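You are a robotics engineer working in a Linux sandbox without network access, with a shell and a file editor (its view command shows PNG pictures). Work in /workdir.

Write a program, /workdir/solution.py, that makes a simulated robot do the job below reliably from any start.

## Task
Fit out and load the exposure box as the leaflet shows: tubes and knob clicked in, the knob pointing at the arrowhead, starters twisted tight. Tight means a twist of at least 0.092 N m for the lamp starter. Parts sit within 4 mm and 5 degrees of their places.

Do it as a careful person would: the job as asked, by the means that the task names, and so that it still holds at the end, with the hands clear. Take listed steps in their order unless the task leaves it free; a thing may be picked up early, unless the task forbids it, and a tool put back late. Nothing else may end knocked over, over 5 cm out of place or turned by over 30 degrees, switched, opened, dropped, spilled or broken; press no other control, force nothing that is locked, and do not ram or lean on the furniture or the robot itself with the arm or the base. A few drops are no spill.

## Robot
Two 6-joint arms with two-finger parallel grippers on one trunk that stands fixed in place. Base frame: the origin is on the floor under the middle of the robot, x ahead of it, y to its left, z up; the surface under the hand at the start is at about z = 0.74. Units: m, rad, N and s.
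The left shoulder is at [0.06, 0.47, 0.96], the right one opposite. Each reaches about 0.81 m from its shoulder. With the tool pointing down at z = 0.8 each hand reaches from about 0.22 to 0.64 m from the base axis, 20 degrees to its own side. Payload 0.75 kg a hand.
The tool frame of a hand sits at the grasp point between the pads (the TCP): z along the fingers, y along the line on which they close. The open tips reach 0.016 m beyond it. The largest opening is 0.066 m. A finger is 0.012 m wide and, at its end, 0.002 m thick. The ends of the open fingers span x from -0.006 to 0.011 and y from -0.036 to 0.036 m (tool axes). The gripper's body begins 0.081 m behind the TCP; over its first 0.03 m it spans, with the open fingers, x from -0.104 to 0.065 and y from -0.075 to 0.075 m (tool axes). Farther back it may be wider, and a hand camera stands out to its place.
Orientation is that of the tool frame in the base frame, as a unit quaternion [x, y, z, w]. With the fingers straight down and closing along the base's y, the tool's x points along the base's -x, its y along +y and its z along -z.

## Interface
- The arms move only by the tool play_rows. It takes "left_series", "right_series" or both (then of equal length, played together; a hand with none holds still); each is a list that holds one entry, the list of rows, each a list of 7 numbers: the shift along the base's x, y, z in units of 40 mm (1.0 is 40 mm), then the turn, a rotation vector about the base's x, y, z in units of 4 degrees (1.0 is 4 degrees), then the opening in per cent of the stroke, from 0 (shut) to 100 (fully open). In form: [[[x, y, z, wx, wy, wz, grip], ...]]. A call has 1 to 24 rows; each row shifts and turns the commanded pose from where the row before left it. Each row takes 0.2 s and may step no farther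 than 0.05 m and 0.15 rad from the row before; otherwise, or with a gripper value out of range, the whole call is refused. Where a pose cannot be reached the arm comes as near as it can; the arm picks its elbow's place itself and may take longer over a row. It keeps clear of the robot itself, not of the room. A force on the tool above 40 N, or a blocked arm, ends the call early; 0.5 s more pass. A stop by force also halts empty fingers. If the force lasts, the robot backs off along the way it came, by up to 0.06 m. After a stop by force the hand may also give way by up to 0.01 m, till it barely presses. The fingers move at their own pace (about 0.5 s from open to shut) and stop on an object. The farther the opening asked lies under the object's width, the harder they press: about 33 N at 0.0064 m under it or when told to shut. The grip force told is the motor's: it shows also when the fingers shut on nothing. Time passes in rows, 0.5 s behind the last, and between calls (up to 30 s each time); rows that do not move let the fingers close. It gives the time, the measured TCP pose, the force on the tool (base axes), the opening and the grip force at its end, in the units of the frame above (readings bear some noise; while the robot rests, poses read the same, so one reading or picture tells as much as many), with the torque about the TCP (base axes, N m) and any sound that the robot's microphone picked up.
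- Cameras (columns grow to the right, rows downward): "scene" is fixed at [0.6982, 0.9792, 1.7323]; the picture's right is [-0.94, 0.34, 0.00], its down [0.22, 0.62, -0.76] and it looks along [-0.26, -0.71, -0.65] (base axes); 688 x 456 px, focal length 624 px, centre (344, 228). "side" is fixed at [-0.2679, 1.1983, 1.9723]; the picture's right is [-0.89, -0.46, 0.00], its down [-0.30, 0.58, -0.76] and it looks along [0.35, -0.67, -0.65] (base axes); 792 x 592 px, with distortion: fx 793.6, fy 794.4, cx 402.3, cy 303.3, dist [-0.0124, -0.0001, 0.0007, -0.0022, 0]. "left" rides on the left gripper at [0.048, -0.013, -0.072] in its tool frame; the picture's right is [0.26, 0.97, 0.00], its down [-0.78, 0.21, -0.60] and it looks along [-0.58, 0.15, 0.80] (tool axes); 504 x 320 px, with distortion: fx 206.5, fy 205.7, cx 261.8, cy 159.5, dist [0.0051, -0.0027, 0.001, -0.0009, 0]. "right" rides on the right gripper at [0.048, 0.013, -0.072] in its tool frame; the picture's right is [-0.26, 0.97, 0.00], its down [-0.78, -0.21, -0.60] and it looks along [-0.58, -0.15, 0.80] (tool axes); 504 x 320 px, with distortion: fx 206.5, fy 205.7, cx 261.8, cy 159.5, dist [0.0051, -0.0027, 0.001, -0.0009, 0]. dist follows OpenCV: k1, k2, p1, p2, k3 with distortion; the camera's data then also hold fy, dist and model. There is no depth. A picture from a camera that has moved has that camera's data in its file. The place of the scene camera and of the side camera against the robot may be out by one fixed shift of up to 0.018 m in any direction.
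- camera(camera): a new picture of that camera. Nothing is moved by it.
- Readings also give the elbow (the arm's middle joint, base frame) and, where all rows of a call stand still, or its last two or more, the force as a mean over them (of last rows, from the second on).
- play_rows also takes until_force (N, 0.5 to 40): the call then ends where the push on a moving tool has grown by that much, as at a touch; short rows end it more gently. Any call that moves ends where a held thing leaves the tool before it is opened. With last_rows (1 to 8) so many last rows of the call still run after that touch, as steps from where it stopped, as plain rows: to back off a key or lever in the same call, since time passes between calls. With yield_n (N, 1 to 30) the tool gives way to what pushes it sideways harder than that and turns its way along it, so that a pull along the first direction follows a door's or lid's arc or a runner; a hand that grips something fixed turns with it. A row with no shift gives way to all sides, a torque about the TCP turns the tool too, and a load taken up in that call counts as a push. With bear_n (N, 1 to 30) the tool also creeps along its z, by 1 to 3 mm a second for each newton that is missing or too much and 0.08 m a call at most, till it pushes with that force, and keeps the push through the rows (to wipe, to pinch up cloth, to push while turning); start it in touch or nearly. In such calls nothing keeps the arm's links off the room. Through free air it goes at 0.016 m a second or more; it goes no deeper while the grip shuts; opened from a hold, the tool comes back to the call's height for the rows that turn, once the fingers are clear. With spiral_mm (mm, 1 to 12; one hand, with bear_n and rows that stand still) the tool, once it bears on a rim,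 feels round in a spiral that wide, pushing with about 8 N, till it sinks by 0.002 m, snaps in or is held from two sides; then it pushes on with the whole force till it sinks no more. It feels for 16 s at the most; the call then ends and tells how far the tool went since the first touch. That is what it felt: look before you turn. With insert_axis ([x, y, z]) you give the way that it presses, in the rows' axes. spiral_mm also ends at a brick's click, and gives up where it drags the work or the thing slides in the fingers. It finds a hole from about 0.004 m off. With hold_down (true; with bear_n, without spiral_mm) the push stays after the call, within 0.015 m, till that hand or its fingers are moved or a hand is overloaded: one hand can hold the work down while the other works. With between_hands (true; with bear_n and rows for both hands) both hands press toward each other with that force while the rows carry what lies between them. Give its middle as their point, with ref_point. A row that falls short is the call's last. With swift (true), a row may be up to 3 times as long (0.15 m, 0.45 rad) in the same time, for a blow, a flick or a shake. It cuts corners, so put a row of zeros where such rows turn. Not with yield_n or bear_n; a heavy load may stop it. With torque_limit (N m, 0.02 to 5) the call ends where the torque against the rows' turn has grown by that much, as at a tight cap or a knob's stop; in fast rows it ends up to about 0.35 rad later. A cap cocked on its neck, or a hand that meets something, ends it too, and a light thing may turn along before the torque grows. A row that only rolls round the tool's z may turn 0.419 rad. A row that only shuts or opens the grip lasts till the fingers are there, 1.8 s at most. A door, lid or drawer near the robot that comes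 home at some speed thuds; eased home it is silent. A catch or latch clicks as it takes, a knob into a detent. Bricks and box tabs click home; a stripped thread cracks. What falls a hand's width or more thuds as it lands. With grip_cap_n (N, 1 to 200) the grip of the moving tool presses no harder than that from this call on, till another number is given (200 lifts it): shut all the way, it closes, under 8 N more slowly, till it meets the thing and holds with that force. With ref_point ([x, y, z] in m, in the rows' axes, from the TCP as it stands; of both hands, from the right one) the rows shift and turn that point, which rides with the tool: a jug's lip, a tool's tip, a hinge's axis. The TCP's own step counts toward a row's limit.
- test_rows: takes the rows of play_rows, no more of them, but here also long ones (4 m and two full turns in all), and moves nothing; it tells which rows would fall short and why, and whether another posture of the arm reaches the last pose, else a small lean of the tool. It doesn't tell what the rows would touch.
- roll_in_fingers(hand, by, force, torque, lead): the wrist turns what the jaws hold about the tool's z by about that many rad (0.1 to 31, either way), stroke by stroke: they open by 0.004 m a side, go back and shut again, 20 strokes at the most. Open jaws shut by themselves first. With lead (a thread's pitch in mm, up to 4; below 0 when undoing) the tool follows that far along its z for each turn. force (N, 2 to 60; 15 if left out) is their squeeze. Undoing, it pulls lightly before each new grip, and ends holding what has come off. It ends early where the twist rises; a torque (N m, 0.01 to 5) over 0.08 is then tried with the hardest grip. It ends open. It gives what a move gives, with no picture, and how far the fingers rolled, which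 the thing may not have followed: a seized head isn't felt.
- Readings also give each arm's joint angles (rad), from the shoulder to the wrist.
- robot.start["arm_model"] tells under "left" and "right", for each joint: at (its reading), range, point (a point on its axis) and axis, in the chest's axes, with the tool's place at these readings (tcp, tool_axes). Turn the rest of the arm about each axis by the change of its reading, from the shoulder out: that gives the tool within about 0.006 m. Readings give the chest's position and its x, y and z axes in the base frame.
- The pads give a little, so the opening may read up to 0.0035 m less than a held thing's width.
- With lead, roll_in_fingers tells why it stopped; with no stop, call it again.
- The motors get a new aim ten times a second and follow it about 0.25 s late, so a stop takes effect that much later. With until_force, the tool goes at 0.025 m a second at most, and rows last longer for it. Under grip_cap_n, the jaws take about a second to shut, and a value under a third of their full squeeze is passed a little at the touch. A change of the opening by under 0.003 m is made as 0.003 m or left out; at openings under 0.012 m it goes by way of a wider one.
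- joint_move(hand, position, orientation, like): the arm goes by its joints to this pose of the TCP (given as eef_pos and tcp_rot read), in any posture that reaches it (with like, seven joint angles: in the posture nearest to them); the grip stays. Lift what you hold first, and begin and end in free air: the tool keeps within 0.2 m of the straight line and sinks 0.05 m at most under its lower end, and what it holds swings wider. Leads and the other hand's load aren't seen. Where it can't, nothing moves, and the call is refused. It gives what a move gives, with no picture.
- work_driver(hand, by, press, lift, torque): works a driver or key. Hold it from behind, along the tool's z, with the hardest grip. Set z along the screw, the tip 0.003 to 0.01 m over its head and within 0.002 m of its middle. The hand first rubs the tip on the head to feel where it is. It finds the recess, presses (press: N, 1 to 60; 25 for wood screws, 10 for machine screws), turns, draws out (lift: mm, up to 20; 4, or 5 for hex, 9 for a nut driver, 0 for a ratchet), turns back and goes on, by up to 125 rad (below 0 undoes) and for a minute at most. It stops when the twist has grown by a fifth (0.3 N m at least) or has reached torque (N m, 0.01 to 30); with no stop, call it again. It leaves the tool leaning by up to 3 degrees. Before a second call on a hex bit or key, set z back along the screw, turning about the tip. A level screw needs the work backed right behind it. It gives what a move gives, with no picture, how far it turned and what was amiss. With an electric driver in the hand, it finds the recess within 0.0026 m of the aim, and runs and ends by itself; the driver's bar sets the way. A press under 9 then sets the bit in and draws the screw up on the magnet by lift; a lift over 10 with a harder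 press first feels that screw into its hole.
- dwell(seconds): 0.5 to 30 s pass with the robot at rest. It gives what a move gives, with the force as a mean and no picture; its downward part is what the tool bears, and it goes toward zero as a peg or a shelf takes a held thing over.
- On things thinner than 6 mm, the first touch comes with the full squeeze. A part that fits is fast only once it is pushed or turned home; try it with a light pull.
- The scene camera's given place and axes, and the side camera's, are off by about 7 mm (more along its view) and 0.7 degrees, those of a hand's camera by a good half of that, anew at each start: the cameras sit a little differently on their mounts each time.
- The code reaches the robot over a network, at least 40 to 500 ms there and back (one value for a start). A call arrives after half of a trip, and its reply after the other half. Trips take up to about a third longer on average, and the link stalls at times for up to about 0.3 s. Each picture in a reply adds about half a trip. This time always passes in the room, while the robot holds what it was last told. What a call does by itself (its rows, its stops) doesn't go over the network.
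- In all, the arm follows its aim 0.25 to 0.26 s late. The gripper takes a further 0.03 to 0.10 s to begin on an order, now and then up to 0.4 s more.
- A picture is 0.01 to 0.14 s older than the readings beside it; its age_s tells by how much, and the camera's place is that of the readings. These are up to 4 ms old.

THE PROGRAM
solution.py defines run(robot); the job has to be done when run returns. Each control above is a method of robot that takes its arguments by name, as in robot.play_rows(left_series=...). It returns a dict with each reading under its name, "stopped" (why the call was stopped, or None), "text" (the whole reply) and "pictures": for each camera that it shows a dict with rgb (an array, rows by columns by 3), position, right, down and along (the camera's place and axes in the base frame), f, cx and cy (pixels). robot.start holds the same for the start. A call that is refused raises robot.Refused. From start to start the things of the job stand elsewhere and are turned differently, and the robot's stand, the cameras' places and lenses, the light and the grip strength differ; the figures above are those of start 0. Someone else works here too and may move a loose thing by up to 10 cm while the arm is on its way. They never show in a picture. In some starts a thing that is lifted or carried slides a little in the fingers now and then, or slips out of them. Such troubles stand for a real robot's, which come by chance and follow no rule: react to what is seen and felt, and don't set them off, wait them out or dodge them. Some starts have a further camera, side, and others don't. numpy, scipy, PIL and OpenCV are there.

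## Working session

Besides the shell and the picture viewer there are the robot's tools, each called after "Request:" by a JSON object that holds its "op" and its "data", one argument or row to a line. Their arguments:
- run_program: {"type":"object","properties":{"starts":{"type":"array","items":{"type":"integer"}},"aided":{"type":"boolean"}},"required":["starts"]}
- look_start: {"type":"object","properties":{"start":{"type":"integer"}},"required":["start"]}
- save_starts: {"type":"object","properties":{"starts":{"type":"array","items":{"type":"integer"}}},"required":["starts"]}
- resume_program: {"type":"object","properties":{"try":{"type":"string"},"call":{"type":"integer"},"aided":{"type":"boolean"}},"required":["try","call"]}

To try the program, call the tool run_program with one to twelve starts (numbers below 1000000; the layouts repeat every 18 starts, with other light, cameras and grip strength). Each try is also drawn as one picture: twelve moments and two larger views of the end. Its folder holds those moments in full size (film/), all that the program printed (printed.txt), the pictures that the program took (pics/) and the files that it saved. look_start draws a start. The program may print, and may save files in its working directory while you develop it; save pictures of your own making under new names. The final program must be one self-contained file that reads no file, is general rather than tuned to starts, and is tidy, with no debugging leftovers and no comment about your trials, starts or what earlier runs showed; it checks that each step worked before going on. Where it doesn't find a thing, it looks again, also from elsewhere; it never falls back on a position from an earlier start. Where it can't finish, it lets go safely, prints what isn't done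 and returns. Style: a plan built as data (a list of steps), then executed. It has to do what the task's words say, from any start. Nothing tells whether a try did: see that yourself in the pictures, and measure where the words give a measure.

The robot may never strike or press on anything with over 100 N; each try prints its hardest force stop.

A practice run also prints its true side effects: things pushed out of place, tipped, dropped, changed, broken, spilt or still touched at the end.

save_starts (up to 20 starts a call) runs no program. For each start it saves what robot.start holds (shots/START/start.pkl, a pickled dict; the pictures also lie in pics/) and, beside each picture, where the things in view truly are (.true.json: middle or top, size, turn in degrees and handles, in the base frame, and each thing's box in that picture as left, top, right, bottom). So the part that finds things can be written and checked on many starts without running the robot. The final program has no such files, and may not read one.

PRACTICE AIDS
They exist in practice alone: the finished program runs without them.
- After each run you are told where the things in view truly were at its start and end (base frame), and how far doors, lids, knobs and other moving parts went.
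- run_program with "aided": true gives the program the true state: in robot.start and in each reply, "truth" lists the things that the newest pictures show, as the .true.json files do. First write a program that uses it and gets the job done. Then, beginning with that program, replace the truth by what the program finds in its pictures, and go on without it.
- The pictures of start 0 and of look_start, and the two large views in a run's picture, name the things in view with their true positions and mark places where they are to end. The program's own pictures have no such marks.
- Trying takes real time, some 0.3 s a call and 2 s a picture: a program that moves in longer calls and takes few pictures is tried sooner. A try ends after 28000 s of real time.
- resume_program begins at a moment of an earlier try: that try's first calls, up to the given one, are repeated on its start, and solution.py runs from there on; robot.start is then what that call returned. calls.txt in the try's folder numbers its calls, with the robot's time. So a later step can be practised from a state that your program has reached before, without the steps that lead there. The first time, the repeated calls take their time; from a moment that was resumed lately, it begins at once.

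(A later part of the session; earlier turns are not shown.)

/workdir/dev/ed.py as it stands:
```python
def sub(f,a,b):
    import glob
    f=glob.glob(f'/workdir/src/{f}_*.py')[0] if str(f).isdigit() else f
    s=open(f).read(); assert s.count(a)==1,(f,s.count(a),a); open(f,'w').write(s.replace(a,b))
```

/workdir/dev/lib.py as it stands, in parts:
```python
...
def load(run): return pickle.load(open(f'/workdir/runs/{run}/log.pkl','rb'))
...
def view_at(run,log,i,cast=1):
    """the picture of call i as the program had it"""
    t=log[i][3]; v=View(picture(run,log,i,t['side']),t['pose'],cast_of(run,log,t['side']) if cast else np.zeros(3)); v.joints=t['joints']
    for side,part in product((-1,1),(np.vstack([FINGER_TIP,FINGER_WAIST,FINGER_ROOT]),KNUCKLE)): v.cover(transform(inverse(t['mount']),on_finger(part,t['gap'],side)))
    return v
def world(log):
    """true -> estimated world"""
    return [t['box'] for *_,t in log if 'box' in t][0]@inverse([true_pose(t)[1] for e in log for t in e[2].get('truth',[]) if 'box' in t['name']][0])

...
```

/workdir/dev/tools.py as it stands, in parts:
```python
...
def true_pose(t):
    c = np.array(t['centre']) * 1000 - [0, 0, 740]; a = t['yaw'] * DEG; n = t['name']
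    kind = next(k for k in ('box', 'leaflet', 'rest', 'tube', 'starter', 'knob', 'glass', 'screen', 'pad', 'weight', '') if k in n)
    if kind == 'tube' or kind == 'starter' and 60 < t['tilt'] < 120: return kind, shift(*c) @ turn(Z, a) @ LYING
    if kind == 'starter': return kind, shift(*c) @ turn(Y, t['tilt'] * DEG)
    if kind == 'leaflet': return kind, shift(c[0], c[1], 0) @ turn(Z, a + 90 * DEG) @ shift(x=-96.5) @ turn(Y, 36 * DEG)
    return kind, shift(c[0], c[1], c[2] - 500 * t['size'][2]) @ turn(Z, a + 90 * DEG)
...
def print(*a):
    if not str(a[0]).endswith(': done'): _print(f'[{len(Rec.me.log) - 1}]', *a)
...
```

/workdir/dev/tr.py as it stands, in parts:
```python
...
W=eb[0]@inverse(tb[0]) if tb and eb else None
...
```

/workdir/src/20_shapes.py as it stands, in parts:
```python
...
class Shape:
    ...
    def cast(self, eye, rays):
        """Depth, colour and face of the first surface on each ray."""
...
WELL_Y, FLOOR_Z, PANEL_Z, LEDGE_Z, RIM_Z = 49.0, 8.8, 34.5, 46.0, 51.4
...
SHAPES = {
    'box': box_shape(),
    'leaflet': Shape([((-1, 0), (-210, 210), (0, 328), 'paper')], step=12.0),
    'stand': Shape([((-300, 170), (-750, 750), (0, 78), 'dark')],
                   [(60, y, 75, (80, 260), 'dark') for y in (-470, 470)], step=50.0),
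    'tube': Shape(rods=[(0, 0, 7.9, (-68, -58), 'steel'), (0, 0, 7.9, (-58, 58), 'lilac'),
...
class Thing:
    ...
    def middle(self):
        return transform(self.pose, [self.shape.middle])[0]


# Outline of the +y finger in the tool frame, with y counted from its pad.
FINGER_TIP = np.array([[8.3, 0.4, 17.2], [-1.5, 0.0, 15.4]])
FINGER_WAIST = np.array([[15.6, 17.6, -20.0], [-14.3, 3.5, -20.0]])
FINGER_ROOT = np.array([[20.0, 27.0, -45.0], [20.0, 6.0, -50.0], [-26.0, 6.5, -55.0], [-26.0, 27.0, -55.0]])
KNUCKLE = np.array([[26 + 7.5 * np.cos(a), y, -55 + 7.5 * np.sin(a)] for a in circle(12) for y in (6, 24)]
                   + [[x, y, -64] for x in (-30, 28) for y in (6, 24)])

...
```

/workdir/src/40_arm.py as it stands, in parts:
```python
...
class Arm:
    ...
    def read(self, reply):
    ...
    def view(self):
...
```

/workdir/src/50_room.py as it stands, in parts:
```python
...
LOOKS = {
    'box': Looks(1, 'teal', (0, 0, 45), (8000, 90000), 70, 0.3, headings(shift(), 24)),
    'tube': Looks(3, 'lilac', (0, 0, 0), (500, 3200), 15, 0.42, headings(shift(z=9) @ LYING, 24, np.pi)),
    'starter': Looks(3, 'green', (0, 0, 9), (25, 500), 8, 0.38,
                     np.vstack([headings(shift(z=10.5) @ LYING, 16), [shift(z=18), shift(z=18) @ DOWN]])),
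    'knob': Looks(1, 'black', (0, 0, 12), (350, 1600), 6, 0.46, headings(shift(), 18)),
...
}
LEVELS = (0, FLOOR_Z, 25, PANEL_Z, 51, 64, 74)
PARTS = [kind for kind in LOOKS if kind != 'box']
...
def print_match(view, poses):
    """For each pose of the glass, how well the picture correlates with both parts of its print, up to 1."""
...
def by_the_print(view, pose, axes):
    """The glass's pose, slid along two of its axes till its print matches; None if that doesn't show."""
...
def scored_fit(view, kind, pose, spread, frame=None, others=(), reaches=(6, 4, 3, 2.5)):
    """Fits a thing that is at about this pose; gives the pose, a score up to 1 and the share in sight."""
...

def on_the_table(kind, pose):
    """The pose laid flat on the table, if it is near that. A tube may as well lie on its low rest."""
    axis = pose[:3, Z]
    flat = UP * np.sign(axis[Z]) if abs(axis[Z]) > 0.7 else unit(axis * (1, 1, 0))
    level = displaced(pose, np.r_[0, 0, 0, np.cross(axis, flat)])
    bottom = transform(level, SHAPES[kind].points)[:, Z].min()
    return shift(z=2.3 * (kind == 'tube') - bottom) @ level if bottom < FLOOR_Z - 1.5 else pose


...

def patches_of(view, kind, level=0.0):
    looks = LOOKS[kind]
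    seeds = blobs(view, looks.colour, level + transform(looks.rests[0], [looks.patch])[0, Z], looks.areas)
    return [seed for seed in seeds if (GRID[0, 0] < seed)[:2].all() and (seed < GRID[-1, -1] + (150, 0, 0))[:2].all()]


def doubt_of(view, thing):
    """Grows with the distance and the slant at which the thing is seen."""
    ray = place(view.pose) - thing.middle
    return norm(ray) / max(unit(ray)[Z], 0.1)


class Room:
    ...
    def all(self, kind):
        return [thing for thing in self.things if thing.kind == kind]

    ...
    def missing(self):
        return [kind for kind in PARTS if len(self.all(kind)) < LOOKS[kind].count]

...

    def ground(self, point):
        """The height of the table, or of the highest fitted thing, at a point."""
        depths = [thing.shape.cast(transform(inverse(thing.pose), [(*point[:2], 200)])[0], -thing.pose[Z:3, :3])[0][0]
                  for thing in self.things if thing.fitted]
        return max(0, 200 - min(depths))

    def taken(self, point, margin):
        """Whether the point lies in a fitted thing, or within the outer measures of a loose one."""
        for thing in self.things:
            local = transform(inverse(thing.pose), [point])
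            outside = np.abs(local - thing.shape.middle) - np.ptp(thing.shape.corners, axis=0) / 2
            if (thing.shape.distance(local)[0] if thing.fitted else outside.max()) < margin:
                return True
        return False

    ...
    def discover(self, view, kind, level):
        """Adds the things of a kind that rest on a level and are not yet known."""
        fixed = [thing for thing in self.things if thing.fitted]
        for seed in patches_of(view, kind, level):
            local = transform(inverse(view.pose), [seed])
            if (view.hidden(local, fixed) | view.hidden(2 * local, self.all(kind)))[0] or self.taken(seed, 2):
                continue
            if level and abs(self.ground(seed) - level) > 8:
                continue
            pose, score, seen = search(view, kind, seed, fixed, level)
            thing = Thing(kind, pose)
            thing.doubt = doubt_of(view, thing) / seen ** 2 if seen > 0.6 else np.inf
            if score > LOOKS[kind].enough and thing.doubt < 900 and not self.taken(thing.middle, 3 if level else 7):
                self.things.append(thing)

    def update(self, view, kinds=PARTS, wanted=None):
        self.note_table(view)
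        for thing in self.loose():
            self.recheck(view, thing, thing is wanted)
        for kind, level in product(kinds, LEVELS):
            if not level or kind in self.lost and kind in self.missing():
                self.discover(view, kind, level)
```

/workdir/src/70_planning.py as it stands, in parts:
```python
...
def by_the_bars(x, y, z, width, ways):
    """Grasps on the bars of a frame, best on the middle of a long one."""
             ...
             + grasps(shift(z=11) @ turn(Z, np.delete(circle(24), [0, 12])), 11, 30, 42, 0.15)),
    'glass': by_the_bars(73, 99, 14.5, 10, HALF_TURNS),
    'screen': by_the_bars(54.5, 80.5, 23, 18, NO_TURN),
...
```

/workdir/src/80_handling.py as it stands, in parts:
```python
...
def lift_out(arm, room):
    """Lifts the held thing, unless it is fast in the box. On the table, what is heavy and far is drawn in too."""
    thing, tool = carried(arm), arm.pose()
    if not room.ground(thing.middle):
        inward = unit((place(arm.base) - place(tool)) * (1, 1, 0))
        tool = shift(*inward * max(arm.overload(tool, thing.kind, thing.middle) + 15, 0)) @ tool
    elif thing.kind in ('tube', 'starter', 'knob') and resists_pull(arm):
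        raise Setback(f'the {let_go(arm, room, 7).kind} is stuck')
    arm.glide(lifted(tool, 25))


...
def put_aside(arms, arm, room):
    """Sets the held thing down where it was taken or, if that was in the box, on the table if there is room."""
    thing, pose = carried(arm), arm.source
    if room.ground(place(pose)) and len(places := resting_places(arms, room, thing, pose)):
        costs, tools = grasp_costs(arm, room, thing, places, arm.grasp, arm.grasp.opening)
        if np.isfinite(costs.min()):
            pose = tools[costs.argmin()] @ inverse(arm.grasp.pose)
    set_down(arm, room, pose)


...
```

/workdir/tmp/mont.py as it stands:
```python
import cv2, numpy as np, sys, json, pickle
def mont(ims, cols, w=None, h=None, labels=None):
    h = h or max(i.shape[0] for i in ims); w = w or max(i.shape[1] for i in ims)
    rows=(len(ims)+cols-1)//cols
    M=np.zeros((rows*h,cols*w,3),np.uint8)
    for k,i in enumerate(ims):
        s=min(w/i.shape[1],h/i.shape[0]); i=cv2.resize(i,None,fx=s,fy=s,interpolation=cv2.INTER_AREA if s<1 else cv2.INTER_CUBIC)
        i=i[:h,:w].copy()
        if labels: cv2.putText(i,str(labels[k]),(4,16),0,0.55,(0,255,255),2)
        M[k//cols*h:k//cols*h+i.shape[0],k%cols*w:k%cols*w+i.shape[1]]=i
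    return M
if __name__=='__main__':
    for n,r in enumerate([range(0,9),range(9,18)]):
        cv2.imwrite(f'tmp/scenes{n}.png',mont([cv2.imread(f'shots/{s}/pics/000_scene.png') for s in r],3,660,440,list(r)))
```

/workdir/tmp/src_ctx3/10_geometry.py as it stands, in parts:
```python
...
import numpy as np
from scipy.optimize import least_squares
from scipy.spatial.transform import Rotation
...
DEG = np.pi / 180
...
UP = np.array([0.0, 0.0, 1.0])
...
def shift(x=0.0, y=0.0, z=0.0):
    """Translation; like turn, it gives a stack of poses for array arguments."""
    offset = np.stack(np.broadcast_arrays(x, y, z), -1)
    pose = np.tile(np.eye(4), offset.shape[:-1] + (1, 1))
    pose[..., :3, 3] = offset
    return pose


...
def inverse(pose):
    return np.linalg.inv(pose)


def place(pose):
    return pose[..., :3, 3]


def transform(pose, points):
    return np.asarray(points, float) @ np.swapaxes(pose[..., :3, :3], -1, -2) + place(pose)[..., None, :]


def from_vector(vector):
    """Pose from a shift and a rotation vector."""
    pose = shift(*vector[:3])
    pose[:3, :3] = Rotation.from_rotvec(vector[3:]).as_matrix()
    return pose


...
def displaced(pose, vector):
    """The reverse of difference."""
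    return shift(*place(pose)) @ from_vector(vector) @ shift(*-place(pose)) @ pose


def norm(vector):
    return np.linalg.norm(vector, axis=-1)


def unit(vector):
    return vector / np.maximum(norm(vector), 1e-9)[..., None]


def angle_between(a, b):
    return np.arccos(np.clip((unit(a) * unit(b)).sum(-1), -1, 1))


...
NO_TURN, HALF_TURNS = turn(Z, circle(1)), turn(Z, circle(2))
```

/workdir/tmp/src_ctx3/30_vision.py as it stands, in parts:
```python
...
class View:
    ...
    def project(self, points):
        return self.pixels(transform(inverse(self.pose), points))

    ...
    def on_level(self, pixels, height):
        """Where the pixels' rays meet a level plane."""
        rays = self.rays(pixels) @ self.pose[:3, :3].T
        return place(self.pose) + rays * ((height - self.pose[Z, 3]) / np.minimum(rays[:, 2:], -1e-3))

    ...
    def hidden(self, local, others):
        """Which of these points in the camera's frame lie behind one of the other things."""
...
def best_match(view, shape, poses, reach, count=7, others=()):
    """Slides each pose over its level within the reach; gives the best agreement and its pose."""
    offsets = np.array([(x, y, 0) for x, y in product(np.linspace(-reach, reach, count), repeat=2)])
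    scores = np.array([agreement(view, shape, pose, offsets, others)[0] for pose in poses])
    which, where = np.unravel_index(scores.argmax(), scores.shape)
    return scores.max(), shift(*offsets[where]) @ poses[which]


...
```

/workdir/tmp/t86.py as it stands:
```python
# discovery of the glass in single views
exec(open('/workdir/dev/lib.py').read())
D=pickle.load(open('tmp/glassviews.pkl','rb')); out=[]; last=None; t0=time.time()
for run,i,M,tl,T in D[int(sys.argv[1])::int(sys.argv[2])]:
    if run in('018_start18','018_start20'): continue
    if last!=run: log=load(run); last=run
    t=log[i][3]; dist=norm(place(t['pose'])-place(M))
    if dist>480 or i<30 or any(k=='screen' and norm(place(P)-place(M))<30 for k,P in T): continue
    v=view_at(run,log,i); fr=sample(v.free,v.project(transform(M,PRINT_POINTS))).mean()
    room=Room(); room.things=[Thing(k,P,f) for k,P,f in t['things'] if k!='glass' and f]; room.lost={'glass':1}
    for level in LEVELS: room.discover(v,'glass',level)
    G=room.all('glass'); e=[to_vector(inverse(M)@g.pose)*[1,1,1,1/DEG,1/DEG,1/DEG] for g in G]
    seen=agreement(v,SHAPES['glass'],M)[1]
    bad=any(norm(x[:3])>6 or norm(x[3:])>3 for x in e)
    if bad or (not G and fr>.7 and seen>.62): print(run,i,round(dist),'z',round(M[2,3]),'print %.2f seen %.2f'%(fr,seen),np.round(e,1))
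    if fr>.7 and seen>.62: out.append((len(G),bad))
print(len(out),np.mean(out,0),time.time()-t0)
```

Request:
{"op": "run_program", "data": {
  "starts": [36,53,42,54,8],
  "aided": true
}}

```text
start 36: the program ran to its end; ended at 446 s after 198 calls; force stops 0; side effects: none; picture: runs/023_start36/film.png
truly, at the start (base frame, m): framed glass middle [0.557, 0.316, 0.749], turned -170.0 degrees; pink coated screen middle [0.288, 0.374, 0.754], turned 105.0 degrees; pressure pad middle [0.236, -0.295, 0.765], turned -94.0 degrees; red ring weight middle [0.486, -0.538, 0.75], turned -110.0 degrees; red ring weight middle [0.26, -0.442, 0.75], turned -105.0 degrees; lamp tube middle [0.445, -0.353, 0.753], turned -111.0 degrees; lamp starter middle [0.312, -0.279, 0.75], turned 87.0 degrees; lamp tube middle [0.479, -0.366, 0.753], turned -111.0 degrees; lamp starter middle [0.354, -0.256, 0.758], turned -60.0 degrees; lamp tube middle [0.61, -0.426, 0.748], turned 88.0 degrees; lamp starter middle [0.374, -0.393, 0.75], turned -161.0 degrees; timer knob middle [0.355, -0.517, 0.748], turned 97.0 degrees; exposure box middle [0.385, -0.049, 0.767], turned -90.0 degrees; exposure leaflet middle [0.631, -0.058, 0.873], turned -92.0 degrees; tube rest middle [0.479, -0.366, 0.746], turned -111.0 degrees
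truly, at the end (base frame, m): framed glass middle [0.36, 0.014, 0.803], turned -91.0 degrees; pink coated screen middle [0.288, 0.374, 0.754], turned 105.0 degrees; pressure pad middle [0.236, -0.295, 0.765], turned -94.0 degrees; red ring weight middle [0.486, -0.538, 0.75], turned -110.0 degrees; red ring weight middle [0.26, -0.442, 0.75], turned -105.0 degrees; lamp tube middle [0.445, -0.353, 0.753], turned -111.0 degrees; lamp starter middle [0.312, -0.279, 0.75], turned 87.0 degrees; lamp tube middle [0.479, -0.366, 0.753], turned -111.0 degrees; lamp starter middle [0.354, -0.256, 0.758], turned -60.0 degrees; lamp tube middle [0.61, -0.426, 0.748], turned 88.0 degrees; lamp starter middle [0.374, -0.393, 0.75], turned -161.0 degrees; timer knob middle [0.355, -0.517, 0.748], turned 97.0 degrees; exposure box middle [0.385, -0.049, 0.767], turned -90.0 degrees; exposure leaflet middle [0.631, -0.058, 0.873], turned -92.0 degrees; tube rest middle [0.479, -0.366, 0.746], turned -111.0 degrees
[192] 3 the glass slipped from the fingers
time 445.2 cpu 38 calls 199

start 53: the program ran to its end; ended at 436 s after 205 calls; force stops 0; side effects: none; picture: runs/023_start53/film.png
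truly, at the start (base frame, m): framed glass middle [0.521, 0.287, 0.749], turned 84.0 degrees; pink coated screen middle [0.306, 0.414, 0.754], turned -8.0 degrees; pressure pad middle [0.238, -0.312, 0.765], turned -88.0 degrees; red ring weight middle [0.464, -0.545, 0.75], turned -51.0 degrees; red ring weight middle [0.312, -0.505, 0.75], turned 82.0 degrees; lamp tube middle [0.448, -0.35, 0.753], turned -90.0 degrees; lamp starter middle [0.457, -0.233, 0.75], turned 91.0 degrees; lamp tube middle [0.614, -0.364, 0.748], turned -61.0 degrees; lamp starter middle [0.326, -0.298, 0.75], turned 159.0 degrees; lamp tube middle [0.52, -0.35, 0.753], turned -90.0 degrees; lamp starter middle [0.336, -0.364, 0.758], turned -115.0 degrees; timer knob middle [0.298, -0.431, 0.748], turned 159.0 degrees; exposure box middle [0.385, -0.049, 0.767], turned -90.0 degrees; exposure leaflet middle [0.687, -0.064, 0.873], turned -96.0 degrees; tube rest middle [0.485, -0.35, 0.746], turned -90.0 degrees
truly, at the end (base frame, m): framed glass middle [0.517, 0.534, 0.749], turned 28.0 degrees; pink coated screen middle [0.306, 0.414, 0.754], turned -8.0 degrees; pressure pad middle [0.238, -0.312, 0.765], turned -88.0 degrees; red ring weight middle [0.464, -0.545, 0.75], turned -51.0 degrees; red ring weight middle [0.312, -0.505, 0.75], turned 82.0 degrees; lamp tube middle [0.448, -0.35, 0.753], turned -90.0 degrees; lamp starter middle [0.457, -0.233, 0.75], turned 91.0 degrees; lamp tube middle [0.614, -0.364, 0.748], turned -61.0 degrees; lamp starter middle [0.326, -0.298, 0.75], turned 159.0 degrees; lamp tube middle [0.52, -0.35, 0.753], turned -90.0 degrees; lamp starter middle [0.336, -0.364, 0.758], turned -115.0 degrees; timer knob middle [0.298, -0.431,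 0.748], turned 159.0 degrees; tube rest middle [0.485, -0.35, 0.746], turned -90.0 degrees
[91] 0 the glass slipped from the fingers
time 436.3 cpu 37 calls 206

start 42: the program ran to its end; ended at 507 s after 203 calls; force stops 0; side effects: none; picture: runs/023_start42/film.png
truly, at the start (base frame, m): framed glass middle [0.701, 0.44, 0.749], turned 157.0 degrees; pink coated screen middle [0.417, 0.521, 0.754], turned 114.0 degrees; pressure pad middle [0.343, -0.192, 0.765], turned 106.0 degrees; red ring weight middle [0.539, -0.321, 0.75], turned -105.0 degrees; red ring weight middle [0.337, 0.077, 0.75], turned -70.0 degrees; lamp tube middle [0.554, -0.2, 0.753], turned -86.0 degrees; lamp starter middle [0.442, -0.133, 0.75], turned 56.0 degrees; lamp tube middle [0.59, -0.197, 0.753], turned -86.0 degrees; lamp starter middle [0.596, -0.1, 0.75], turned -173.0 degrees; lamp tube middle [0.689, -0.226, 0.748], turned 93.0 degrees; lamp starter middle [0.494, -0.23, 0.75], turned 98.0 degrees; timer knob middle [0.44, -0.292, 0.748], turned 98.0 degrees; exposure box middle [0.485, 0.101, 0.767], turned -90.0 degrees; tube rest middle [0.591, -0.197, 0.746], turned -86.0 degrees
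truly, at the end (base frame, m): framed glass middle [0.707, 0.443, 0.749], turned 157.0 degrees; pink coated screen middle [0.417, 0.521, 0.754], turned 114.0 degrees; pressure pad middle [0.343, -0.192, 0.765], turned 106.0 degrees; red ring weight middle [0.539, -0.321, 0.75], turned -105.0 degrees; red ring weight middle [0.337, 0.077, 0.75], turned -70.0 degrees; lamp tube middle [0.554, -0.2, 0.753], turned -86.0 degrees; lamp starter middle [0.442, -0.133, 0.75], turned 56.0 degrees; lamp tube middle [0.59, -0.197, 0.753], turned -86.0 degrees; lamp starter middle [0.596, -0.1, 0.75], turned -173.0 degrees; lamp tube middle [0.689, -0.226, 0.748], turned 93.0 degrees; lamp starter middle [0.494, -0.23, 0.75], turned 98.0 degrees; timer knob middle [0.44, -0.292, 0.748], turned 98.0 degrees; exposure leaflet middle [0.814, 0.08, 0.873], turned -93.0 degrees
time 506.8 cpu 36 calls 204

start 54: the program ran to its end; ended at 464 s after 199 calls; force stops 0; side effects: none; picture: runs/023_start54/film.png
truly, at the start (base frame, m): framed glass middle [0.557, 0.316, 0.749], turned -170.0 degrees; pink coated screen middle [0.288, 0.374, 0.754], turned 105.0 degrees; pressure pad middle [0.236, -0.295, 0.765], turned -94.0 degrees; red ring weight middle [0.486, -0.538, 0.75], turned -110.0 degrees; red ring weight middle [0.26, -0.442, 0.75], turned -105.0 degrees; lamp tube middle [0.445, -0.353, 0.753], turned -111.0 degrees; lamp starter middle [0.312, -0.279, 0.75], turned 87.0 degrees; lamp tube middle [0.479, -0.366, 0.753], turned -111.0 degrees; lamp starter middle [0.354, -0.256, 0.758], turned -60.0 degrees; lamp tube middle [0.61, -0.426, 0.748], turned 88.0 degrees; lamp starter middle [0.374, -0.393, 0.75], turned -161.0 degrees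; timer knob middle [0.355, -0.517, 0.748], turned 97.0 degrees; exposure box middle [0.385, -0.049, 0.767], turned -90.0 degrees; tube rest middle [0.479, -0.366, 0.746], turned -111.0 degrees; exposure leaflet middle [0.631, -0.058, 0.873], turned -92.0 degrees
truly, at the end (base frame, m): framed glass middle [0.567, 0.321, 0.749], turned -171.0 degrees; pink coated screen middle [0.288, 0.374, 0.754], turned 105.0 degrees; pressure pad middle [0.236, -0.295, 0.765], turned -94.0 degrees; red ring weight middle [0.486, -0.538, 0.75], turned -110.0 degrees; red ring weight middle [0.26, -0.442, 0.75], turned -105.0 degrees; lamp tube middle [0.445, -0.353, 0.753], turned -111.0 degrees; lamp starter middle [0.312, -0.279, 0.75], turned 87.0 degrees; lamp tube middle [0.479, -0.366, 0.753], turned -111.0 degrees; lamp starter middle [0.354, -0.256, 0.758], turned -60.0 degrees; lamp tube middle [0.61, -0.426, 0.748], turned 88.0 degrees; lamp starter middle [0.374, -0.393, 0.75], turned -161.0 degrees; timer knob middle [0.355, -0.517, 0.748], turned 97.0 degrees; tube rest middle [0.479, -0.366, 0.746], turned -111.0 degrees
time 463.6 cpu 35 calls 200

start 8: the program ran to its end; ended at 431 s after 175 calls; force stops 0; side effects: none; picture: runs/023_start8/film.png
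truly, at the start (base frame, m): framed glass middle [0.551, 0.42, 0.749], turned -126.0 degrees; pink coated screen middle [0.281, 0.45, 0.754], turned -89.0 degrees; pressure pad middle [0.269, -0.324, 0.765], turned -134.0 degrees; red ring weight middle [0.294, -0.5, 0.75], turned -45.0 degrees; red ring weight middle [0.314, -0.155, 0.75], turned 124.0 degrees; lamp tube middle [0.449, -0.254, 0.753], turned -89.0 degrees; lamp starter middle [0.496, -0.138, 0.75], turned 94.0 degrees; lamp tube middle [0.569, -0.221, 0.748], turned 94.0 degrees; lamp starter middle [0.406, -0.154, 0.758], turned -97.0 degrees; lamp tube middle [0.547, -0.378, 0.748], turned 5.0 degrees; lamp starter middle [0.382, -0.325, 0.75], turned 51.0 degrees; timer knob middle [0.422, -0.419, 0.748], turned 168.0 degrees; exposure box middle [0.385, 0.051, 0.767], turned -90.0 degrees; tube rest middle [0.486, -0.253, 0.746], turned -89.0 degrees; exposure leaflet middle [0.732, 0.033, 0.873], turned -96.0 degrees
truly, at the end (base frame, m): framed glass middle [0.558, 0.415, 0.749], turned -127.0 degrees; pink coated screen middle [0.281, 0.45, 0.754], turned -89.0 degrees; pressure pad middle [0.269, -0.324, 0.765], turned -134.0 degrees; red ring weight middle [0.294, -0.5, 0.75], turned -45.0 degrees; red ring weight middle [0.314, -0.155, 0.75], turned 124.0 degrees; lamp tube middle [0.449, -0.254, 0.753], turned -89.0 degrees; lamp starter middle [0.496, -0.138, 0.75], turned 94.0 degrees; lamp tube middle [0.569, -0.221, 0.748], turned 94.0 degrees; lamp starter middle [0.406, -0.154, 0.758], turned -97.0 degrees; lamp tube middle [0.547, -0.378, 0.748], turned 5.0 degrees; lamp starter middle [0.382, -0.325, 0.75], turned 51.0 degrees; timer knob middle [0.422, -0.419, 0.748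], turned 168.0 degrees; tube rest middle [0.486, -0.253, 0.746], turned -89.0 degrees; exposure box middle [0.385, 0.051, 0.767], turned -90.0 degrees
time 430.4 cpu 40 calls 176
```

```bash
cd /workdir; cat > tmp/t87.py <<'E'
exec(open('/workdir/dev/lib.py').read())
for run in sys.argv[1:]:
    log=load(run); W=world(log); last=None
    print('\n==',run,end='')
    for i,(n,kw,r,t) in enumerate(log):
        if t.get('step')!=last: last=t.get('step'); print('\n ',last,end=': ')
        if n!='play_rows' or not t.get('held'): continue
        G=[(W@true_pose(x)[1],x['tilt']) for x in r['truth'] if true_pose(x)[0]=='glass']
        if not G: continue
        p=place(inverse(t['pose'])@G[0][0]); e=place(t['held'][1])
        print(f"[{i} {t['stack'][-3][:2]} t{r['time_s']:.0f} x{p[0]:.0f} z{p[2]:.0f} tl{G[0][1]:.0f} g{r['left_finger_gap']*1000:.1f}]",end=' ')
E
python tmp/t87.py 023_start36 023_start53 023_start42 023_start54 023_start8; echo; python dev/tr.py 023_start53;  python dev/tr.py 023_start42
```

```text
== 023_start36
  survey: 
  glass 0: [83 gl t201 x9 z23 tl1 g11.5] [85 tr t208 x3 z24 tl2 g11.5] [88 tr t216 x9 z26 tl2 g11.8] [91 tr t224 x3 z26 tl1 g11.8] [94 tr t232 x9 z27 tl2 g11.8] [97 tr t240 x4 z27 tl1 g11.8] [100 tr t248 x9 z27 tl2 g11.8] [102 tr t250 x9 z27 tl2 g11.8] [104 gl t251 x9 z27 tl1 g11.8] [105 gl t253 x9 z25 tl0 g11.8] [106 gl t254 x9 z26 tl0 g11.5] [107 le t255 x9 z26 tl0 g24.6] 
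  glass 1: [114 gl t266 x5 z23 tl1 g11.5] [116 tr t273 x1 z24 tl1 g11.5] [119 tr t281 x6 z23 tl2 g11.5] [122 tr t289 x1 z24 tl1 g11.8] [125 tr t297 x6 z28 tl2 g11.8] [128 tr t305 x1 z29 tl1 g11.8] [131 tr t313 x6 z28 tl2 g11.8] [133 tr t315 x6 z27 tl1 g11.8] [135 gl t316 x7 z28 tl0 g11.8] [136 gl t318 x6 z27 tl0 g11.8] [137 gl t319 x6 z28 tl0 g11.5] [138 le t320 x7 z29 tl0 g24.6] 
  glass 2: [145 gl t330 x5 z24 tl1 g11.5] [147 tr t338 x-0 z23 tl1 g11.5] [150 tr t346 x4 z24 tl2 g11.5] [153 tr t354 x0 z24 tl1 g11.8] [156 tr t362 x5 z23 tl1 g11.8] [159 tr t370 x-0 z32 tl2 g11.8] [162 tr t378 x5 z32 tl3 g11.8] [164 tr t380 x4 z32 tl3 g11.8] [166 gl t381 x5 z33 tl3 g11.8] [167 gl t383 x5 z32 tl2 g11.8] [168 gl t384 x5 z32 tl2 g11.8] [169 le t385 x5 z34 tl0 g24.6] 
  glass 3: [176 gl t396 x7 z25 tl0 g11.5] [178 tr t403 x1 z25 tl1 g11.5] [181 tr t411 x7 z27 tl2 g11.8] [184 tr t418 x2 z28 tl1 g11.8] [187 tr t426 x7 z27 tl1 g11.8] [190 tr t434 x2 z28 tl1 g11.8] [192 tr t437 x20 z161 tl0 g0.0] 
== 023_start53
  survey: 
  glass 0: [80 gl t193 x2 z23 tl1 g11.8] [82 tr t201 x3 z25 tl0 g11.8] [85 tr t209 x2 z23 tl3 g11.8] [88 tr t217 x2 z23 tl1 g11.8] [91 tr t225 x6 z71 tl0 g0.0] 
  glass 1: [103 gl t246 x2 z24 tl1 g11.8] [104 tr t250 x2 z24 tl1 g11.8] [106 gl t252 x2 z24 tl1 g11.8] [107 gl t254 x1 z25 tl0 g11.8] [108 gl t255 x2 z24 tl0 g11.8] [109 le t256 x2 z25 tl0 g24.7] [116 gl t266 x3 z24 tl1 g11.8] [118 tr t273 x4 z25 tl1 g11.8] [121 tr t279 x3 z25 tl2 g11.8] [124 tr t286 x4 z25 tl0 g11.8] [127 tr t293 x2 z24 tl2 g11.8] [130 tr t300 x4 z26 tl1 g11.8] [133 tr t307 x3 z29 tl3 g11.8] [135 tr t308 x2 z29 tl2 g11.8] [137 gl t310 x2 z28 tl2 g11.8] [138 gl t312 x4 z27 tl0 g11.8] [139 gl t313 x4 z27 tl0 g11.8] [140 le t315 x4 z27 tl0 g24.7] 
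  glass 2: [149 gl t327 x2 z22 tl1 g11.8] [151 tr t334 x2 z22 tl0 g11.8] [154 tr t341 x1 z21 tl2 g11.8] [157 tr t347 x3 z23 tl0 g11.8] [160 tr t354 x1 z22 tl2 g11.8] [163 tr t361 x3 z29 tl1 g11.8] [166 tr t368 x2 z33 tl6 g11.8] [168 tr t370 x1 z33 tl5 g11.8] [170 gl t371 x1 z29 tl2 g11.8] [171 gl t373 x2 z27 tl0 g11.8] [172 gl t374 x2 z28 tl0 g11.8] [173 le t375 x2 z28 tl0 g24.7] 
  glass 3: [180 gl t385 x1 z24 tl1 g11.8] [182 tr t392 x2 z26 tl0 g11.8] [185 tr t399 x1 z24 tl2 g11.8] [188 tr t406 x2 z25 tl1 g11.8] [191 tr t413 x1 z25 tl2 g11.8] [194 tr t420 x2 z26 tl1 g11.8] [197 tr t427 x-0 z24 tl2 g11.8] [199 tr t429 x1 z24 tl2 g11.8] [201 gl t431 x1 z25 tl1 g11.8] [202 gl t432 x1 z23 tl0 g11.8] [203 gl t433 x1 z23 tl0 g11.8] [204 le t434 x1 z23 tl0 g24.7] 
== 023_start42
  survey: 
  glass 0: [83 gl t184 x-9 z22 tl0 g11.6] [85 tr t194 x-8 z22 tl2 g11.6] [88 tr t205 x-9 z22 tl1 g11.6] [91 tr t216 x-8 z23 tl1 g11.6] [94 tr t227 x-8 z22 tl1 g11.6] [97 tr t238 x-9 z23 tl1 g11.6] [100 tr t249 x-9 z23 tl2 g11.6] [102 tr t251 x-10 z23 tl2 g11.6] [104 gl t252 x-10 z23 tl0 g11.6] [105 gl t254 x-9 z22 tl0 g11.6] [106 gl t255 x-8 z22 tl1 g11.6] [107 le t256 x-11 z24 tl0 g24.6] 
  glass 1: [114 gl t266 x-7 z22 tl0 g11.6] [116 tr t276 x-8 z23 tl1 g11.6] [119 tr t287 x-8 z23 tl1 g11.6] [122 tr t298 x-8 z23 tl1 g11.6] [125 tr t309 x-8 z23 tl1 g11.6] [128 tr t320 x-8 z23 tl1 g11.6] [131 tr t331 x-9 z23 tl2 g11.6] [133 tr t333 x-9 z23 tl2 g11.6] [135 gl t335 x-8 z23 tl1 g11.6] [136 gl t336 x-9 z22 tl0 g11.6] [137 gl t337 x-8 z22 tl0 g11.6] [138 le t338 x-11 z24 tl0 g24.6] 
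  glass 2: [147 gl t350 x-9 z22 tl0 g11.6] [149 tr t361 x-8 z22 tl1 g11.6] [152 tr t372 x-8 z23 tl1 g11.6] [155 tr t383 x-8 z24 tl1 g11.6] [158 tr t394 x-8 z23 tl2 g11.6] [161 tr t405 x-8 z23 tl1 g11.6] [164 tr t416 x-9 z23 tl2 g11.6] [166 tr t418 x-10 z24 tl2 g11.6] [168 gl t420 x-9 z23 tl1 g11.6] [169 gl t421 x-9 z23 tl1 g11.6] [170 gl t422 x-9 z23 tl0 g11.6] [171 le t423 x-12 z24 tl0 g24.6] 
  glass 3: [178 gl t433 x-8 z22 tl1 g11.6] [180 tr t443 x-7 z23 tl1 g11.6] [183 tr t454 x-8 z22 tl1 g11.6] [186 tr t465 x-8 z24 tl1 g11.6] [189 tr t476 x-8 z23 tl2 g11.6] [192 tr t487 x-8 z23 tl1 g11.6] [195 tr t498 x-10 z23 tl2 g11.6] [197 tr t500 x-10 z23 tl3 g11.6] [199 gl t501 x-8 z23 tl1 g11.6] [200 gl t503 x-9 z23 tl1 g11.6] [201 gl t504 x-9 z23 tl1 g11.6] [202 le t505 x-11 z24 tl0 g24.6] 
== 023_start54
  survey: 
  glass 0: [80 gl t202 x1 z23 tl1 g11.5] [82 tr t209 x1 z24 tl1 g11.5] [85 tr t217 x1 z24 tl2 g11.7] [88 tr t226 x1 z24 tl1 g11.7] [91 tr t234 x2 z24 tl2 g11.7] [94 tr t242 x1 z24 tl1 g11.7] [97 tr t250 x1 z24 tl2 g11.7] [99 tr t252 x1 z24 tl1 g11.7] [101 gl t254 x2 z25 tl2 g11.7] [102 gl t256 x1 z24 tl1 g11.7] [103 gl t257 x2 z24 tl2 g11.7] [104 le t259 x2 z28 tl0 g24.6] 
  glass 1: [111 gl t270 x5 z25 tl0 g11.5] [113 tr t277 x5 z24 tl2 g11.5] [116 tr t285 x5 z25 tl1 g11.7] [119 tr t294 x5 z26 tl1 g11.7] [122 tr t302 x5 z25 tl2 g11.7] [125 tr t310 x4 z25 tl1 g11.7] [128 tr t318 x5 z26 tl2 g11.7] [130 tr t320 x4 z25 tl1 g11.7] [132 gl t322 x4 z25 tl1 g11.7] [133 gl t323 x4 z25 tl0 g11.7] [134 gl t325 x5 z25 tl0 g11.5] [135 le t326 x5 z25 tl0 g24.6] 
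  glass 2: [142 gl t337 x5 z23 tl1 g11.5] [144 tr t345 x5 z23 tl1 g11.5] [147 tr t353 x6 z24 tl1 g11.7] [150 tr t361 x5 z24 tl1 g11.7] [153 tr t369 x6 z25 tl2 g11.7] [156 tr t377 x4 z24 tl1 g11.7] [159 tr t385 x5 z24 tl2 g11.7] [161 tr t387 x5 z25 tl2 g11.7] [163 gl t389 x5 z24 tl1 g11.7] [164 gl t391 x5 z24 tl1 g11.7] [165 gl t392 x5 z24 tl0 g11.5] [166 le t393 x5 z25 tl0 g24.6] 
  glass 3: [174 gl t406 x6 z25 tl1 g11.5] [176 tr t413 x5 z24 tl2 g11.5] [179 tr t421 x6 z25 tl2 g11.7] [182 tr t429 x5 z24 tl1 g11.7] [185 tr t437 x5 z25 tl2 g11.7] [188 tr t445 x5 z26 tl2 g11.7] [191 tr t453 x5 z24 tl2 g11.7] [193 tr t455 x5 z25 tl2 g11.7] [195 gl t457 x5 z25 tl1 g11.7] [196 gl t459 x5 z25 tl0 g11.7] [197 gl t460 x5 z25 tl0 g11.7] [198 le t462 x5 z26 tl0 g24.6] 
== 023_start8
  survey: 
  glass 0: [80 gl t217 x2 z25 tl0 g11.5] [81 tr t222 x3 z23 tl1 g11.5] [83 tr t228 x2 z24 tl1 g11.5] [85 tr t234 x3 z23 tl0 g11.5] [87 tr t240 x2 z26 tl1 g11.5] [89 tr t246 x4 z24 tl1 g11.5] [91 tr t251 x2 z24 tl1 g11.5] [93 tr t254 x3 z24 tl2 g11.5] [95 gl t256 x1 z26 tl2 g11.5] [96 gl t258 x1 z24 tl0 g11.5] [97 gl t259 x1 z24 tl0 g11.5] [98 le t260 x0 z25 tl0 g24.8] 
  glass 1: [105 gl t272 x3 z26 tl1 g11.5] [106 tr t277 x4 z25 tl1 g11.5] [108 tr t283 x3 z26 tl2 g11.5] [110 tr t289 x4 z26 tl1 g11.5] [112 tr t295 x2 z26 tl2 g11.5] [114 tr t301 x4 z26 tl1 g11.5] [116 tr t307 x3 z27 tl2 g11.5] [118 tr t310 x3 z27 tl2 g11.5] [120 gl t312 x2 z27 tl1 g11.5] [121 gl t313 x3 z26 tl0 g11.5] [122 gl t315 x2 z26 tl0 g11.5] [123 le t316 x3 z27 tl0 g24.8] 
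  glass 2: [131 gl t329 x0 z25 tl1 g11.5] [132 tr t334 x2 z23 tl1 g11.5] [134 tr t340 x0 z25 tl1 g11.5] [136 tr t346 x2 z24 tl1 g11.5] [138 tr t352 x0 z25 tl2 g11.5] [140 tr t358 x2 z24 tl1 g11.5] [142 tr t363 x1 z25 tl2 g11.5] [144 tr t366 x1 z25 tl1 g11.5] [146 gl t368 x-0 z25 tl2 g11.5] [147 gl t370 x-0 z24 tl0 g11.5] [148 gl t371 x-1 z24 tl0 g11.5] [149 le t372 x0 z25 tl0 g24.8] 
  glass 3: [156 gl t384 x4 z25 tl1 g11.5] [157 tr t389 x4 z25 tl1 g11.5] [159 tr t395 x2 z26 tl2 g11.5] [161 tr t401 x5 z25 tl1 g11.5] [163 tr t407 x3 z25 tl2 g11.5] [165 tr t413 x4 z24 tl1 g11.5] [167 tr t419 x3 z26 tl2 g11.5] [169 tr t422 x3 z26 tl1 g11.5] [171 gl t424 x3 z26 tl1 g11.5] [172 gl t426 x3 z25 tl0 g11.5] [173 gl t427 x2 z26 tl0 g11.5] [174 le t428 x-0 z26 tl0 g24.8] 

1 t=4 cpu=0 survey: [74] depth -3.5 [74] leg ('left', 14, 10, 1, array([524., 288.,  -1.]), array([390.,   1.,  46.]), True) 
75 t=187 cpu=30 glass 0: [91] SETBACK the glass slipped from the fingers [91] STOP stopped in row 5 (left hand): the held t [95] box 389.9 -48.3 [97] depth 0 [97] leg ('left', 7, 10, 1, array([549., 280.,  -0.]), array([510., 530.,   0.]), False) 
98 t=240 cpu=33 glass 1: [110] leg ('left', 14, 10, 0, array([512., 531.,   0.]), array([390.,   1.,  46.]), True) [141] depth -3.5 [141] leg ('left', 14, 10, 0, array([514., 532.,  -0.]), array([390.,   1.,  46.]), True) 
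142 t=318 cpu=35 glass 2: [174] depth 0 [174] leg ('left', 14, 10, 0, array([518., 533.,  -1.]), array([390.,   1.,  46.]), True) 
175 t=379 cpu=36 glass 3: 

1 t=3 cpu=0 survey: [74] depth -3.5 [74] leg ('left', 20, 10, 34, array([702., 438.,   0.]), array([484., 149.,  46.]), True) 
75 t=174 cpu=29 glass 0: [108] depth 0 [108] leg ('left', 20, 10, 34, array([703., 441.,   1.]), array([484., 149.,  46.]), True) 
109 t=259 cpu=31 glass 1: [139] depth -3.5 [139] leg ('left', 20, 10, 34, array([705., 441.,  -0.]), array([484., 149.,  46.]), True) 
140 t=342 cpu=33 glass 2: [172] depth 0 [172] leg ('left', 20, 10, 34, array([706., 442.,  -0.]), array([484., 149.,  46.]), True) 
173 t=426 cpu=35 glass 3: 
```

```bash
cd /workdir; python - <<'E'
exec(open('dev/ed.py').read())
sub(10,"from scipy.optimize import least_squares","from scipy.optimize import least_squares, linprog")
sub(20,'''        return transform(self.pose, [self.shape.middle])[0]

''','''        return transform(self.pose, [self.shape.middle])[0]

    def heights(self, spots, side=1, far=5e4):
        """The height of its top (side 1) or underside (side -1) at these spots; beside it, far the other way."""
        eye = np.r_[spots[:, :2].mean(0), side * far]
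        rays = (spots * (1, 1, 0) - eye) / far @ self.pose[:3, :3]
        return side * (far - self.shape.cast(transform(inverse(self.pose), [eye])[0], rays)[0])

''')
sub(50,"LEVELS = (0, FLOOR_Z, 25, PANEL_Z, 51, 64, 74)","LEVELS = (0, 10, 22, 34, 46, 58, 70, 82)")
s=open('src/50_room.py').read(); a=s.index('def on_the_table'); b=s.index('def patches_of')
s=s[:a]+'''def ground(things, spots):
    """The height of the table, or of the highest of the things, at each spot."""
    return np.max([thing.heights(spots) for thing in things], 0, initial=0)


def around(point, radius):
    return point + place(shift(*np.meshgrid(*2 * [np.linspace(-radius, radius, 55)]))).reshape(-1, 3)


def dropped(thing, others):
    """The pose in which a level thing comes to rest on the others: that with its middle as low as can be."""
    spots, middle = around(thing.middle, thing.shape.radius), shift(*thing.middle)
    spots = spots[thing.heights(spots, -1) < 1000]
    rise, x_slope, y_slope = linprog([1, 0, 0], -np.c_[np.ones(len(spots)), (spots - thing.middle)[:, :2]],
                                     thing.heights(spots, -1) - ground(others, spots),
                                     bounds=[(None, None), (-0.6, 0.6), (-0.6, 0.6)]).x
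    return middle @ from_vector([0, 0, rise, y_slope, -x_slope, 0]) @ inverse(middle) @ thing.pose


def refine(view, kind, pose, others):
    """The scored fit of a thing at rest. What is near the table lies flat on it or, if a tube, on its low rest."""
    axis = pose[:3, Z]
    flat = UP * np.sign(axis[Z]) if abs(axis[Z]) > 0.7 else unit(axis * (1, 1, 0))
    level = displaced(pose, np.r_[0, 0, 0, np.cross(axis, flat)])
    if (bottom := transform(level, SHAPES[kind].points)[:, Z].min()) > FLOOR_Z - 1.5:
        return scored_fit(view, kind, pose, (8, 8, 2.5, 0.04, 0.04, 0.15), others=others)
    close = norm(place(pose) - place(view.pose)) < 220
    spread = (8, 8, 3.0 if kind == 'tube' else 1.5 if close else 0.2, 0.007, 0.007, 0.15)
    return scored_fit(view, kind, shift(z=2.3 * (kind == 'tube') - bottom) @ level, spread, others=others)


def best_matches(view, kind, poses, others):
    """The few poses that agree best with the picture, after small shifts and turns."""
    shape, reach = SHAPES[kind], LOOKS[kind].reach
    matches = [best_match(view, shape, [pose], reach, 9, others) for pose in poses]
    for score, pose in sorted(matches, key=lambda match: -match[0])[:4]:
        if score > 0.05:
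            for angle, share in (5 * DEG, 1 / 4), (1.5 * DEG, 1 / 12):
                turned = [displaced(pose, [0, 0, 0, 0, 0, angle * k]) for k in (0, -1, 1)]
                pose = best_match(view, shape, turned, share * reach, 7, others)[1]
            yield pose


def search(view, kind, seed, others=(), level=0.0):
    """Like refine, for a thing of which only the place of its patch is known."""
    looks, pixel = LOOKS[kind], view.project([seed])
    patches = transform(looks.rests, [looks.patch])[:, 0]
    spots = np.array([view.on_level(pixel, level + height)[0] for height in patches[:, Z]])
    poses = shift(*(spots - patches).T) @ looks.rests
    if kind == 'glass':
        poses = [pose for pose in [by_the_print(view, poses[print_match(view, poses).argmax()], [X, Y])]
                 if pose is not None]
    if level:
        rested = [(pose, dropped(Thing(kind, pose), others)) for pose in poses]
        poses = [rest for pose, rest in rested if abs(transform(rest - pose, [looks.patch])[0, Z]) < 7]
    if kind != 'glass':
        poses = best_matches(view, kind, poses, others)
    return max((refine(view, kind, pose, others) for pose in poses), key=lambda result: result[1],
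               default=(np.eye(4), -1.0, 0.0))


'''+s[b:]
a=s.index('    def ground(self, point)'); b=s.index('    def taken')
s=s[:a]+'''    def over_the_box(self, point):
        return ground([self.box], point[None])[0] > 0

'''+s[b:]
open('src/50_room.py','w').write(s)
sub(50,'''        """Adds the things of a kind that rest on a level and are not yet known."""
        fixed = [thing for thing in self.things if thing.fitted]
        for seed in patches_of(view, kind, level):
            local = transform(inverse(view.pose), [seed])
            if (view.hidden(local, fixed) | view.hidden(2 * local, self.all(kind)))[0] or self.taken(seed, 2):
                continue
            if level and abs(self.ground(seed) - level) > 8:
                continue
            pose, score, seen = search(view, kind, seed, fixed, level)
            thing = Thing(kind, pose)
            thing.doubt = doubt_of(view, thing) / seen ** 2 if seen > 0.6 else np.inf
            if score > LOOKS[kind].enough and thing.doubt < 900 and not self.taken(thing.middle, 3 if level else 7):
                self.things.append(thing)
''','''        """Gives each unknown thing of a kind that seems to rest at about this level, with its score."""
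        others = [thing for thing in self.things if thing.fitted or level]
        for seed in patches_of(view, kind, level):
            local = transform(inverse(view.pose), [seed])
            if (view.hidden(local, others) | view.hidden(2 * local, self.all(kind)))[0] or self.taken(seed, 2):
                continue
            if level and ground(others, around(seed, SHAPES[kind].radius)).max() < level - 7:
                continue
            pose, score, seen = search(view, kind, seed, others, level)
            thing = Thing(kind, pose)
            thing.doubt = doubt_of(view, thing) / seen ** 2 if seen > 0.6 else np.inf
            if score > LOOKS[kind].enough and thing.doubt < 900 and not self.taken(thing.middle, 3 if level else 7):
                yield score, thing
''')
sub(50,'''        for kind, level in product(kinds, LEVELS):
            if not level or kind in self.lost and kind in self.missing():
                self.discover(view, kind, level)
''','''        for kind in kinds:
            levels = LEVELS if kind in self.lost and kind in self.missing() else [0]
            found = [result for level in levels for result in self.discover(view, kind, level)]
            for _, thing in sorted(found, key=lambda result: -result[0]):
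                local = transform(inverse(view.pose), [thing.middle])
                if not view.hidden(2 * local, self.all(kind))[0]:
                    self.things.append(thing)
''')
sub(80,"if not room.ground(thing.middle):","if not room.over_the_box(thing.middle):")
sub(80,"if room.ground(place(pose)) and","if room.over_the_box(place(pose)) and")
sub(70,"by_the_bars(73, 99, 14.5, 10, HALF_TURNS)","by_the_bars(73, 99, 12.5, 10, HALF_TURNS)")
sub('tmp/t86.py',"    for level in LEVELS: room.discover(v,'glass',level)\n","    room.update(v,['glass'])\n")
E
grep -n "ground(" src/*; python tmp/t86.py 0 2 > tmp/o1.txt & python tmp/t86.py 1 2; wait; cat tmp/o1.txt
```

```text
src/50_room.py:91:def ground(things, spots):
src/50_room.py:105:                                     thing.heights(spots, -1) - ground(others, spots),
src/50_room.py:216:        return ground([self.box], point[None])[0] > 0
src/50_room.py:249:            if level and ground(others, around(seed, SHAPES[kind].radius)).max() < level - 7:
017_start0 69 420 z 0 print 1.00 seen 0.99 [[1.7 6.7 0.2 0.5 0.  0.1]]
018_start29 61 415 z 0 print 1.00 seen 0.79 []
020_start49 61 456 z 0 print 0.97 seen 0.73 []
021_start47 61 420 z 0 print 1.00 seen 0.78 []
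022_start36 89 255 z 54 print 0.86 seen 0.78 []
022_start36 93 218 z 54 print 0.77 seen 0.75 []
022_start47 61 421 z 0 print 1.00 seen 0.79 []
47 [0.87 0.02] 301.02553701400757
017_start0 98 420 z 0 print 0.90 seen 0.68 []
017_start3 69 470 z 0 print 1.00 seen 0.99 [[-6.2  0.9  0.2 -0.4  0.2  0.5]]
018_start24 61 442 z 0 print 1.00 seen 0.78 []
018_start30 69 458 z 0 print 1.00 seen 0.87 []
019_start18 69 421 z 0 print 1.00 seen 1.00 [[ 1.1  6.  -0.  -0.1  0.4  0.1]]
019_start29 61 418 z 0 print 1.00 seen 0.81 []
020_start38 61 382 z 0 print 1.00 seen 0.64 []
020_start53 96 385 z 0 print 1.00 seen 0.77 []
021_start36 96 223 z 46 print 0.94 seen 0.61 [[ 0.1 -0.2 -0.4  1.4 -3.   0.5]]
021_start39 184 388 z 46 print 0.99 seen 0.69 []
021_start42 61 444 z 0 print 1.00 seen 0.85 []
022_start39 182 389 z 46 print 1.00 seen 0.69 []
022_start42 61 442 z 0 print 1.00 seen 0.83 []
47 [0.79 0.04] 333.59072399139404
```

```bash
cd /workdir; cat > tmp/t88.py <<'E'
exec(open('/workdir/dev/lib.py').read())
import cProfile,pstats
kind=sys.argv[1]
for a in sys.argv[2:]:
  run,idx=a.split(':'); log=load(run); W=world(log)
  for i in map(int,idx.split(',')):
    t=log[i][3]; v=view_at(run,log,i)
    T=[(W@true_pose(x)[1],x['tilt']) for x in log[i][2]['truth'] if true_pose(x)[0]==kind]
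    print(run,i,'true',[(place(M),tl) for M,tl in T])
    room=Room(); room.things=[Thing(k,P,f) for k,P,f in t['things'] if k!=kind or f]; room.lost={kind:1}
    t0=time.time()
    for level in LEVELS:
        others=[x for x in room.things if x.fitted or level]
        for seed in patches_of(v,kind,level):
            local=transform(inverse(v.pose),[seed])
            g=[bool(v.hidden(local,others)[0]),bool(v.hidden(2*local,room.all(kind))[0]),room.taken(seed,2),bool(level and ground(others,around(seed,SHAPES[kind].radius)).max()<level-7)]
            if any(g):
                if T and min(norm(seed-transform(M,[LOOKS[kind].patch])[0]) for M,_ in T)<25: print('  gate',level,seed,g)
                continue
            pose,score,seen=search(v,kind,seed,others,level)
            if score>0 or T and min(norm(seed-transform(M,[LOOKS[kind].patch])[0]) for M,_ in T)<25: print('  ',level,seed,'->',place(pose),'tilt %.0f score %.2f seen %.2f'%(angle_between(pose[:3,Z],UP)/DEG,score,seen),'doubt %.0f'%(doubt_of(v,Thing(kind,pose))/max(seen,.1)**2))
    print('  %.1fs'%(time.time()-t0))
E
python tmp/t88.py glass 022_start36:87,89,93 023_start36:196,198 023_start53:95
```

```text
022_start36 87 true [(array([354.83,  23.52,  54.  ]), 1)]
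   34 [367.23  28.26  39.  ] -> [0. 0. 0.] tilt 0 score -1.00 seen 0.00 doubt 77273
   46 [367.66  25.06  51.  ] -> [0. 0. 0.] tilt 0 score -1.00 seen 0.00 doubt 77273
   58 [368.09  21.85  63.  ] -> [355.65  23.62  52.31] tilt 1 score 0.36 seen 0.75 doubt 525
  gate 70 [368.52  18.65  75.  ] [False, False, False, True]
  5.4s
022_start36 89 true [(array([354.83,  23.52,  54.  ]), 1)]
  2.6s
022_start36 93 true [(array([354.83,  23.52,  54.  ]), 1)]
  0.4s
023_start36 196 true [(array([354.3 ,   9.79,  54.  ]), 0)]
  1.5s
023_start36 198 true [(array([354.3 ,   9.79,  54.  ]), 0)]
  1.7s
023_start53 95 true [(array([548.72, 280.29,   0.  ]), 0)]
   0 [536.89 280.55   5.  ] -> [549.14 279.6   -0.08] tilt 1 score 0.74 seen 0.92 doubt 863
   10 [532.36 270.62  15.  ] -> [0. 0. 0.] tilt 0 score -1.00 seen 0.00 doubt 79274
  3.8s
```

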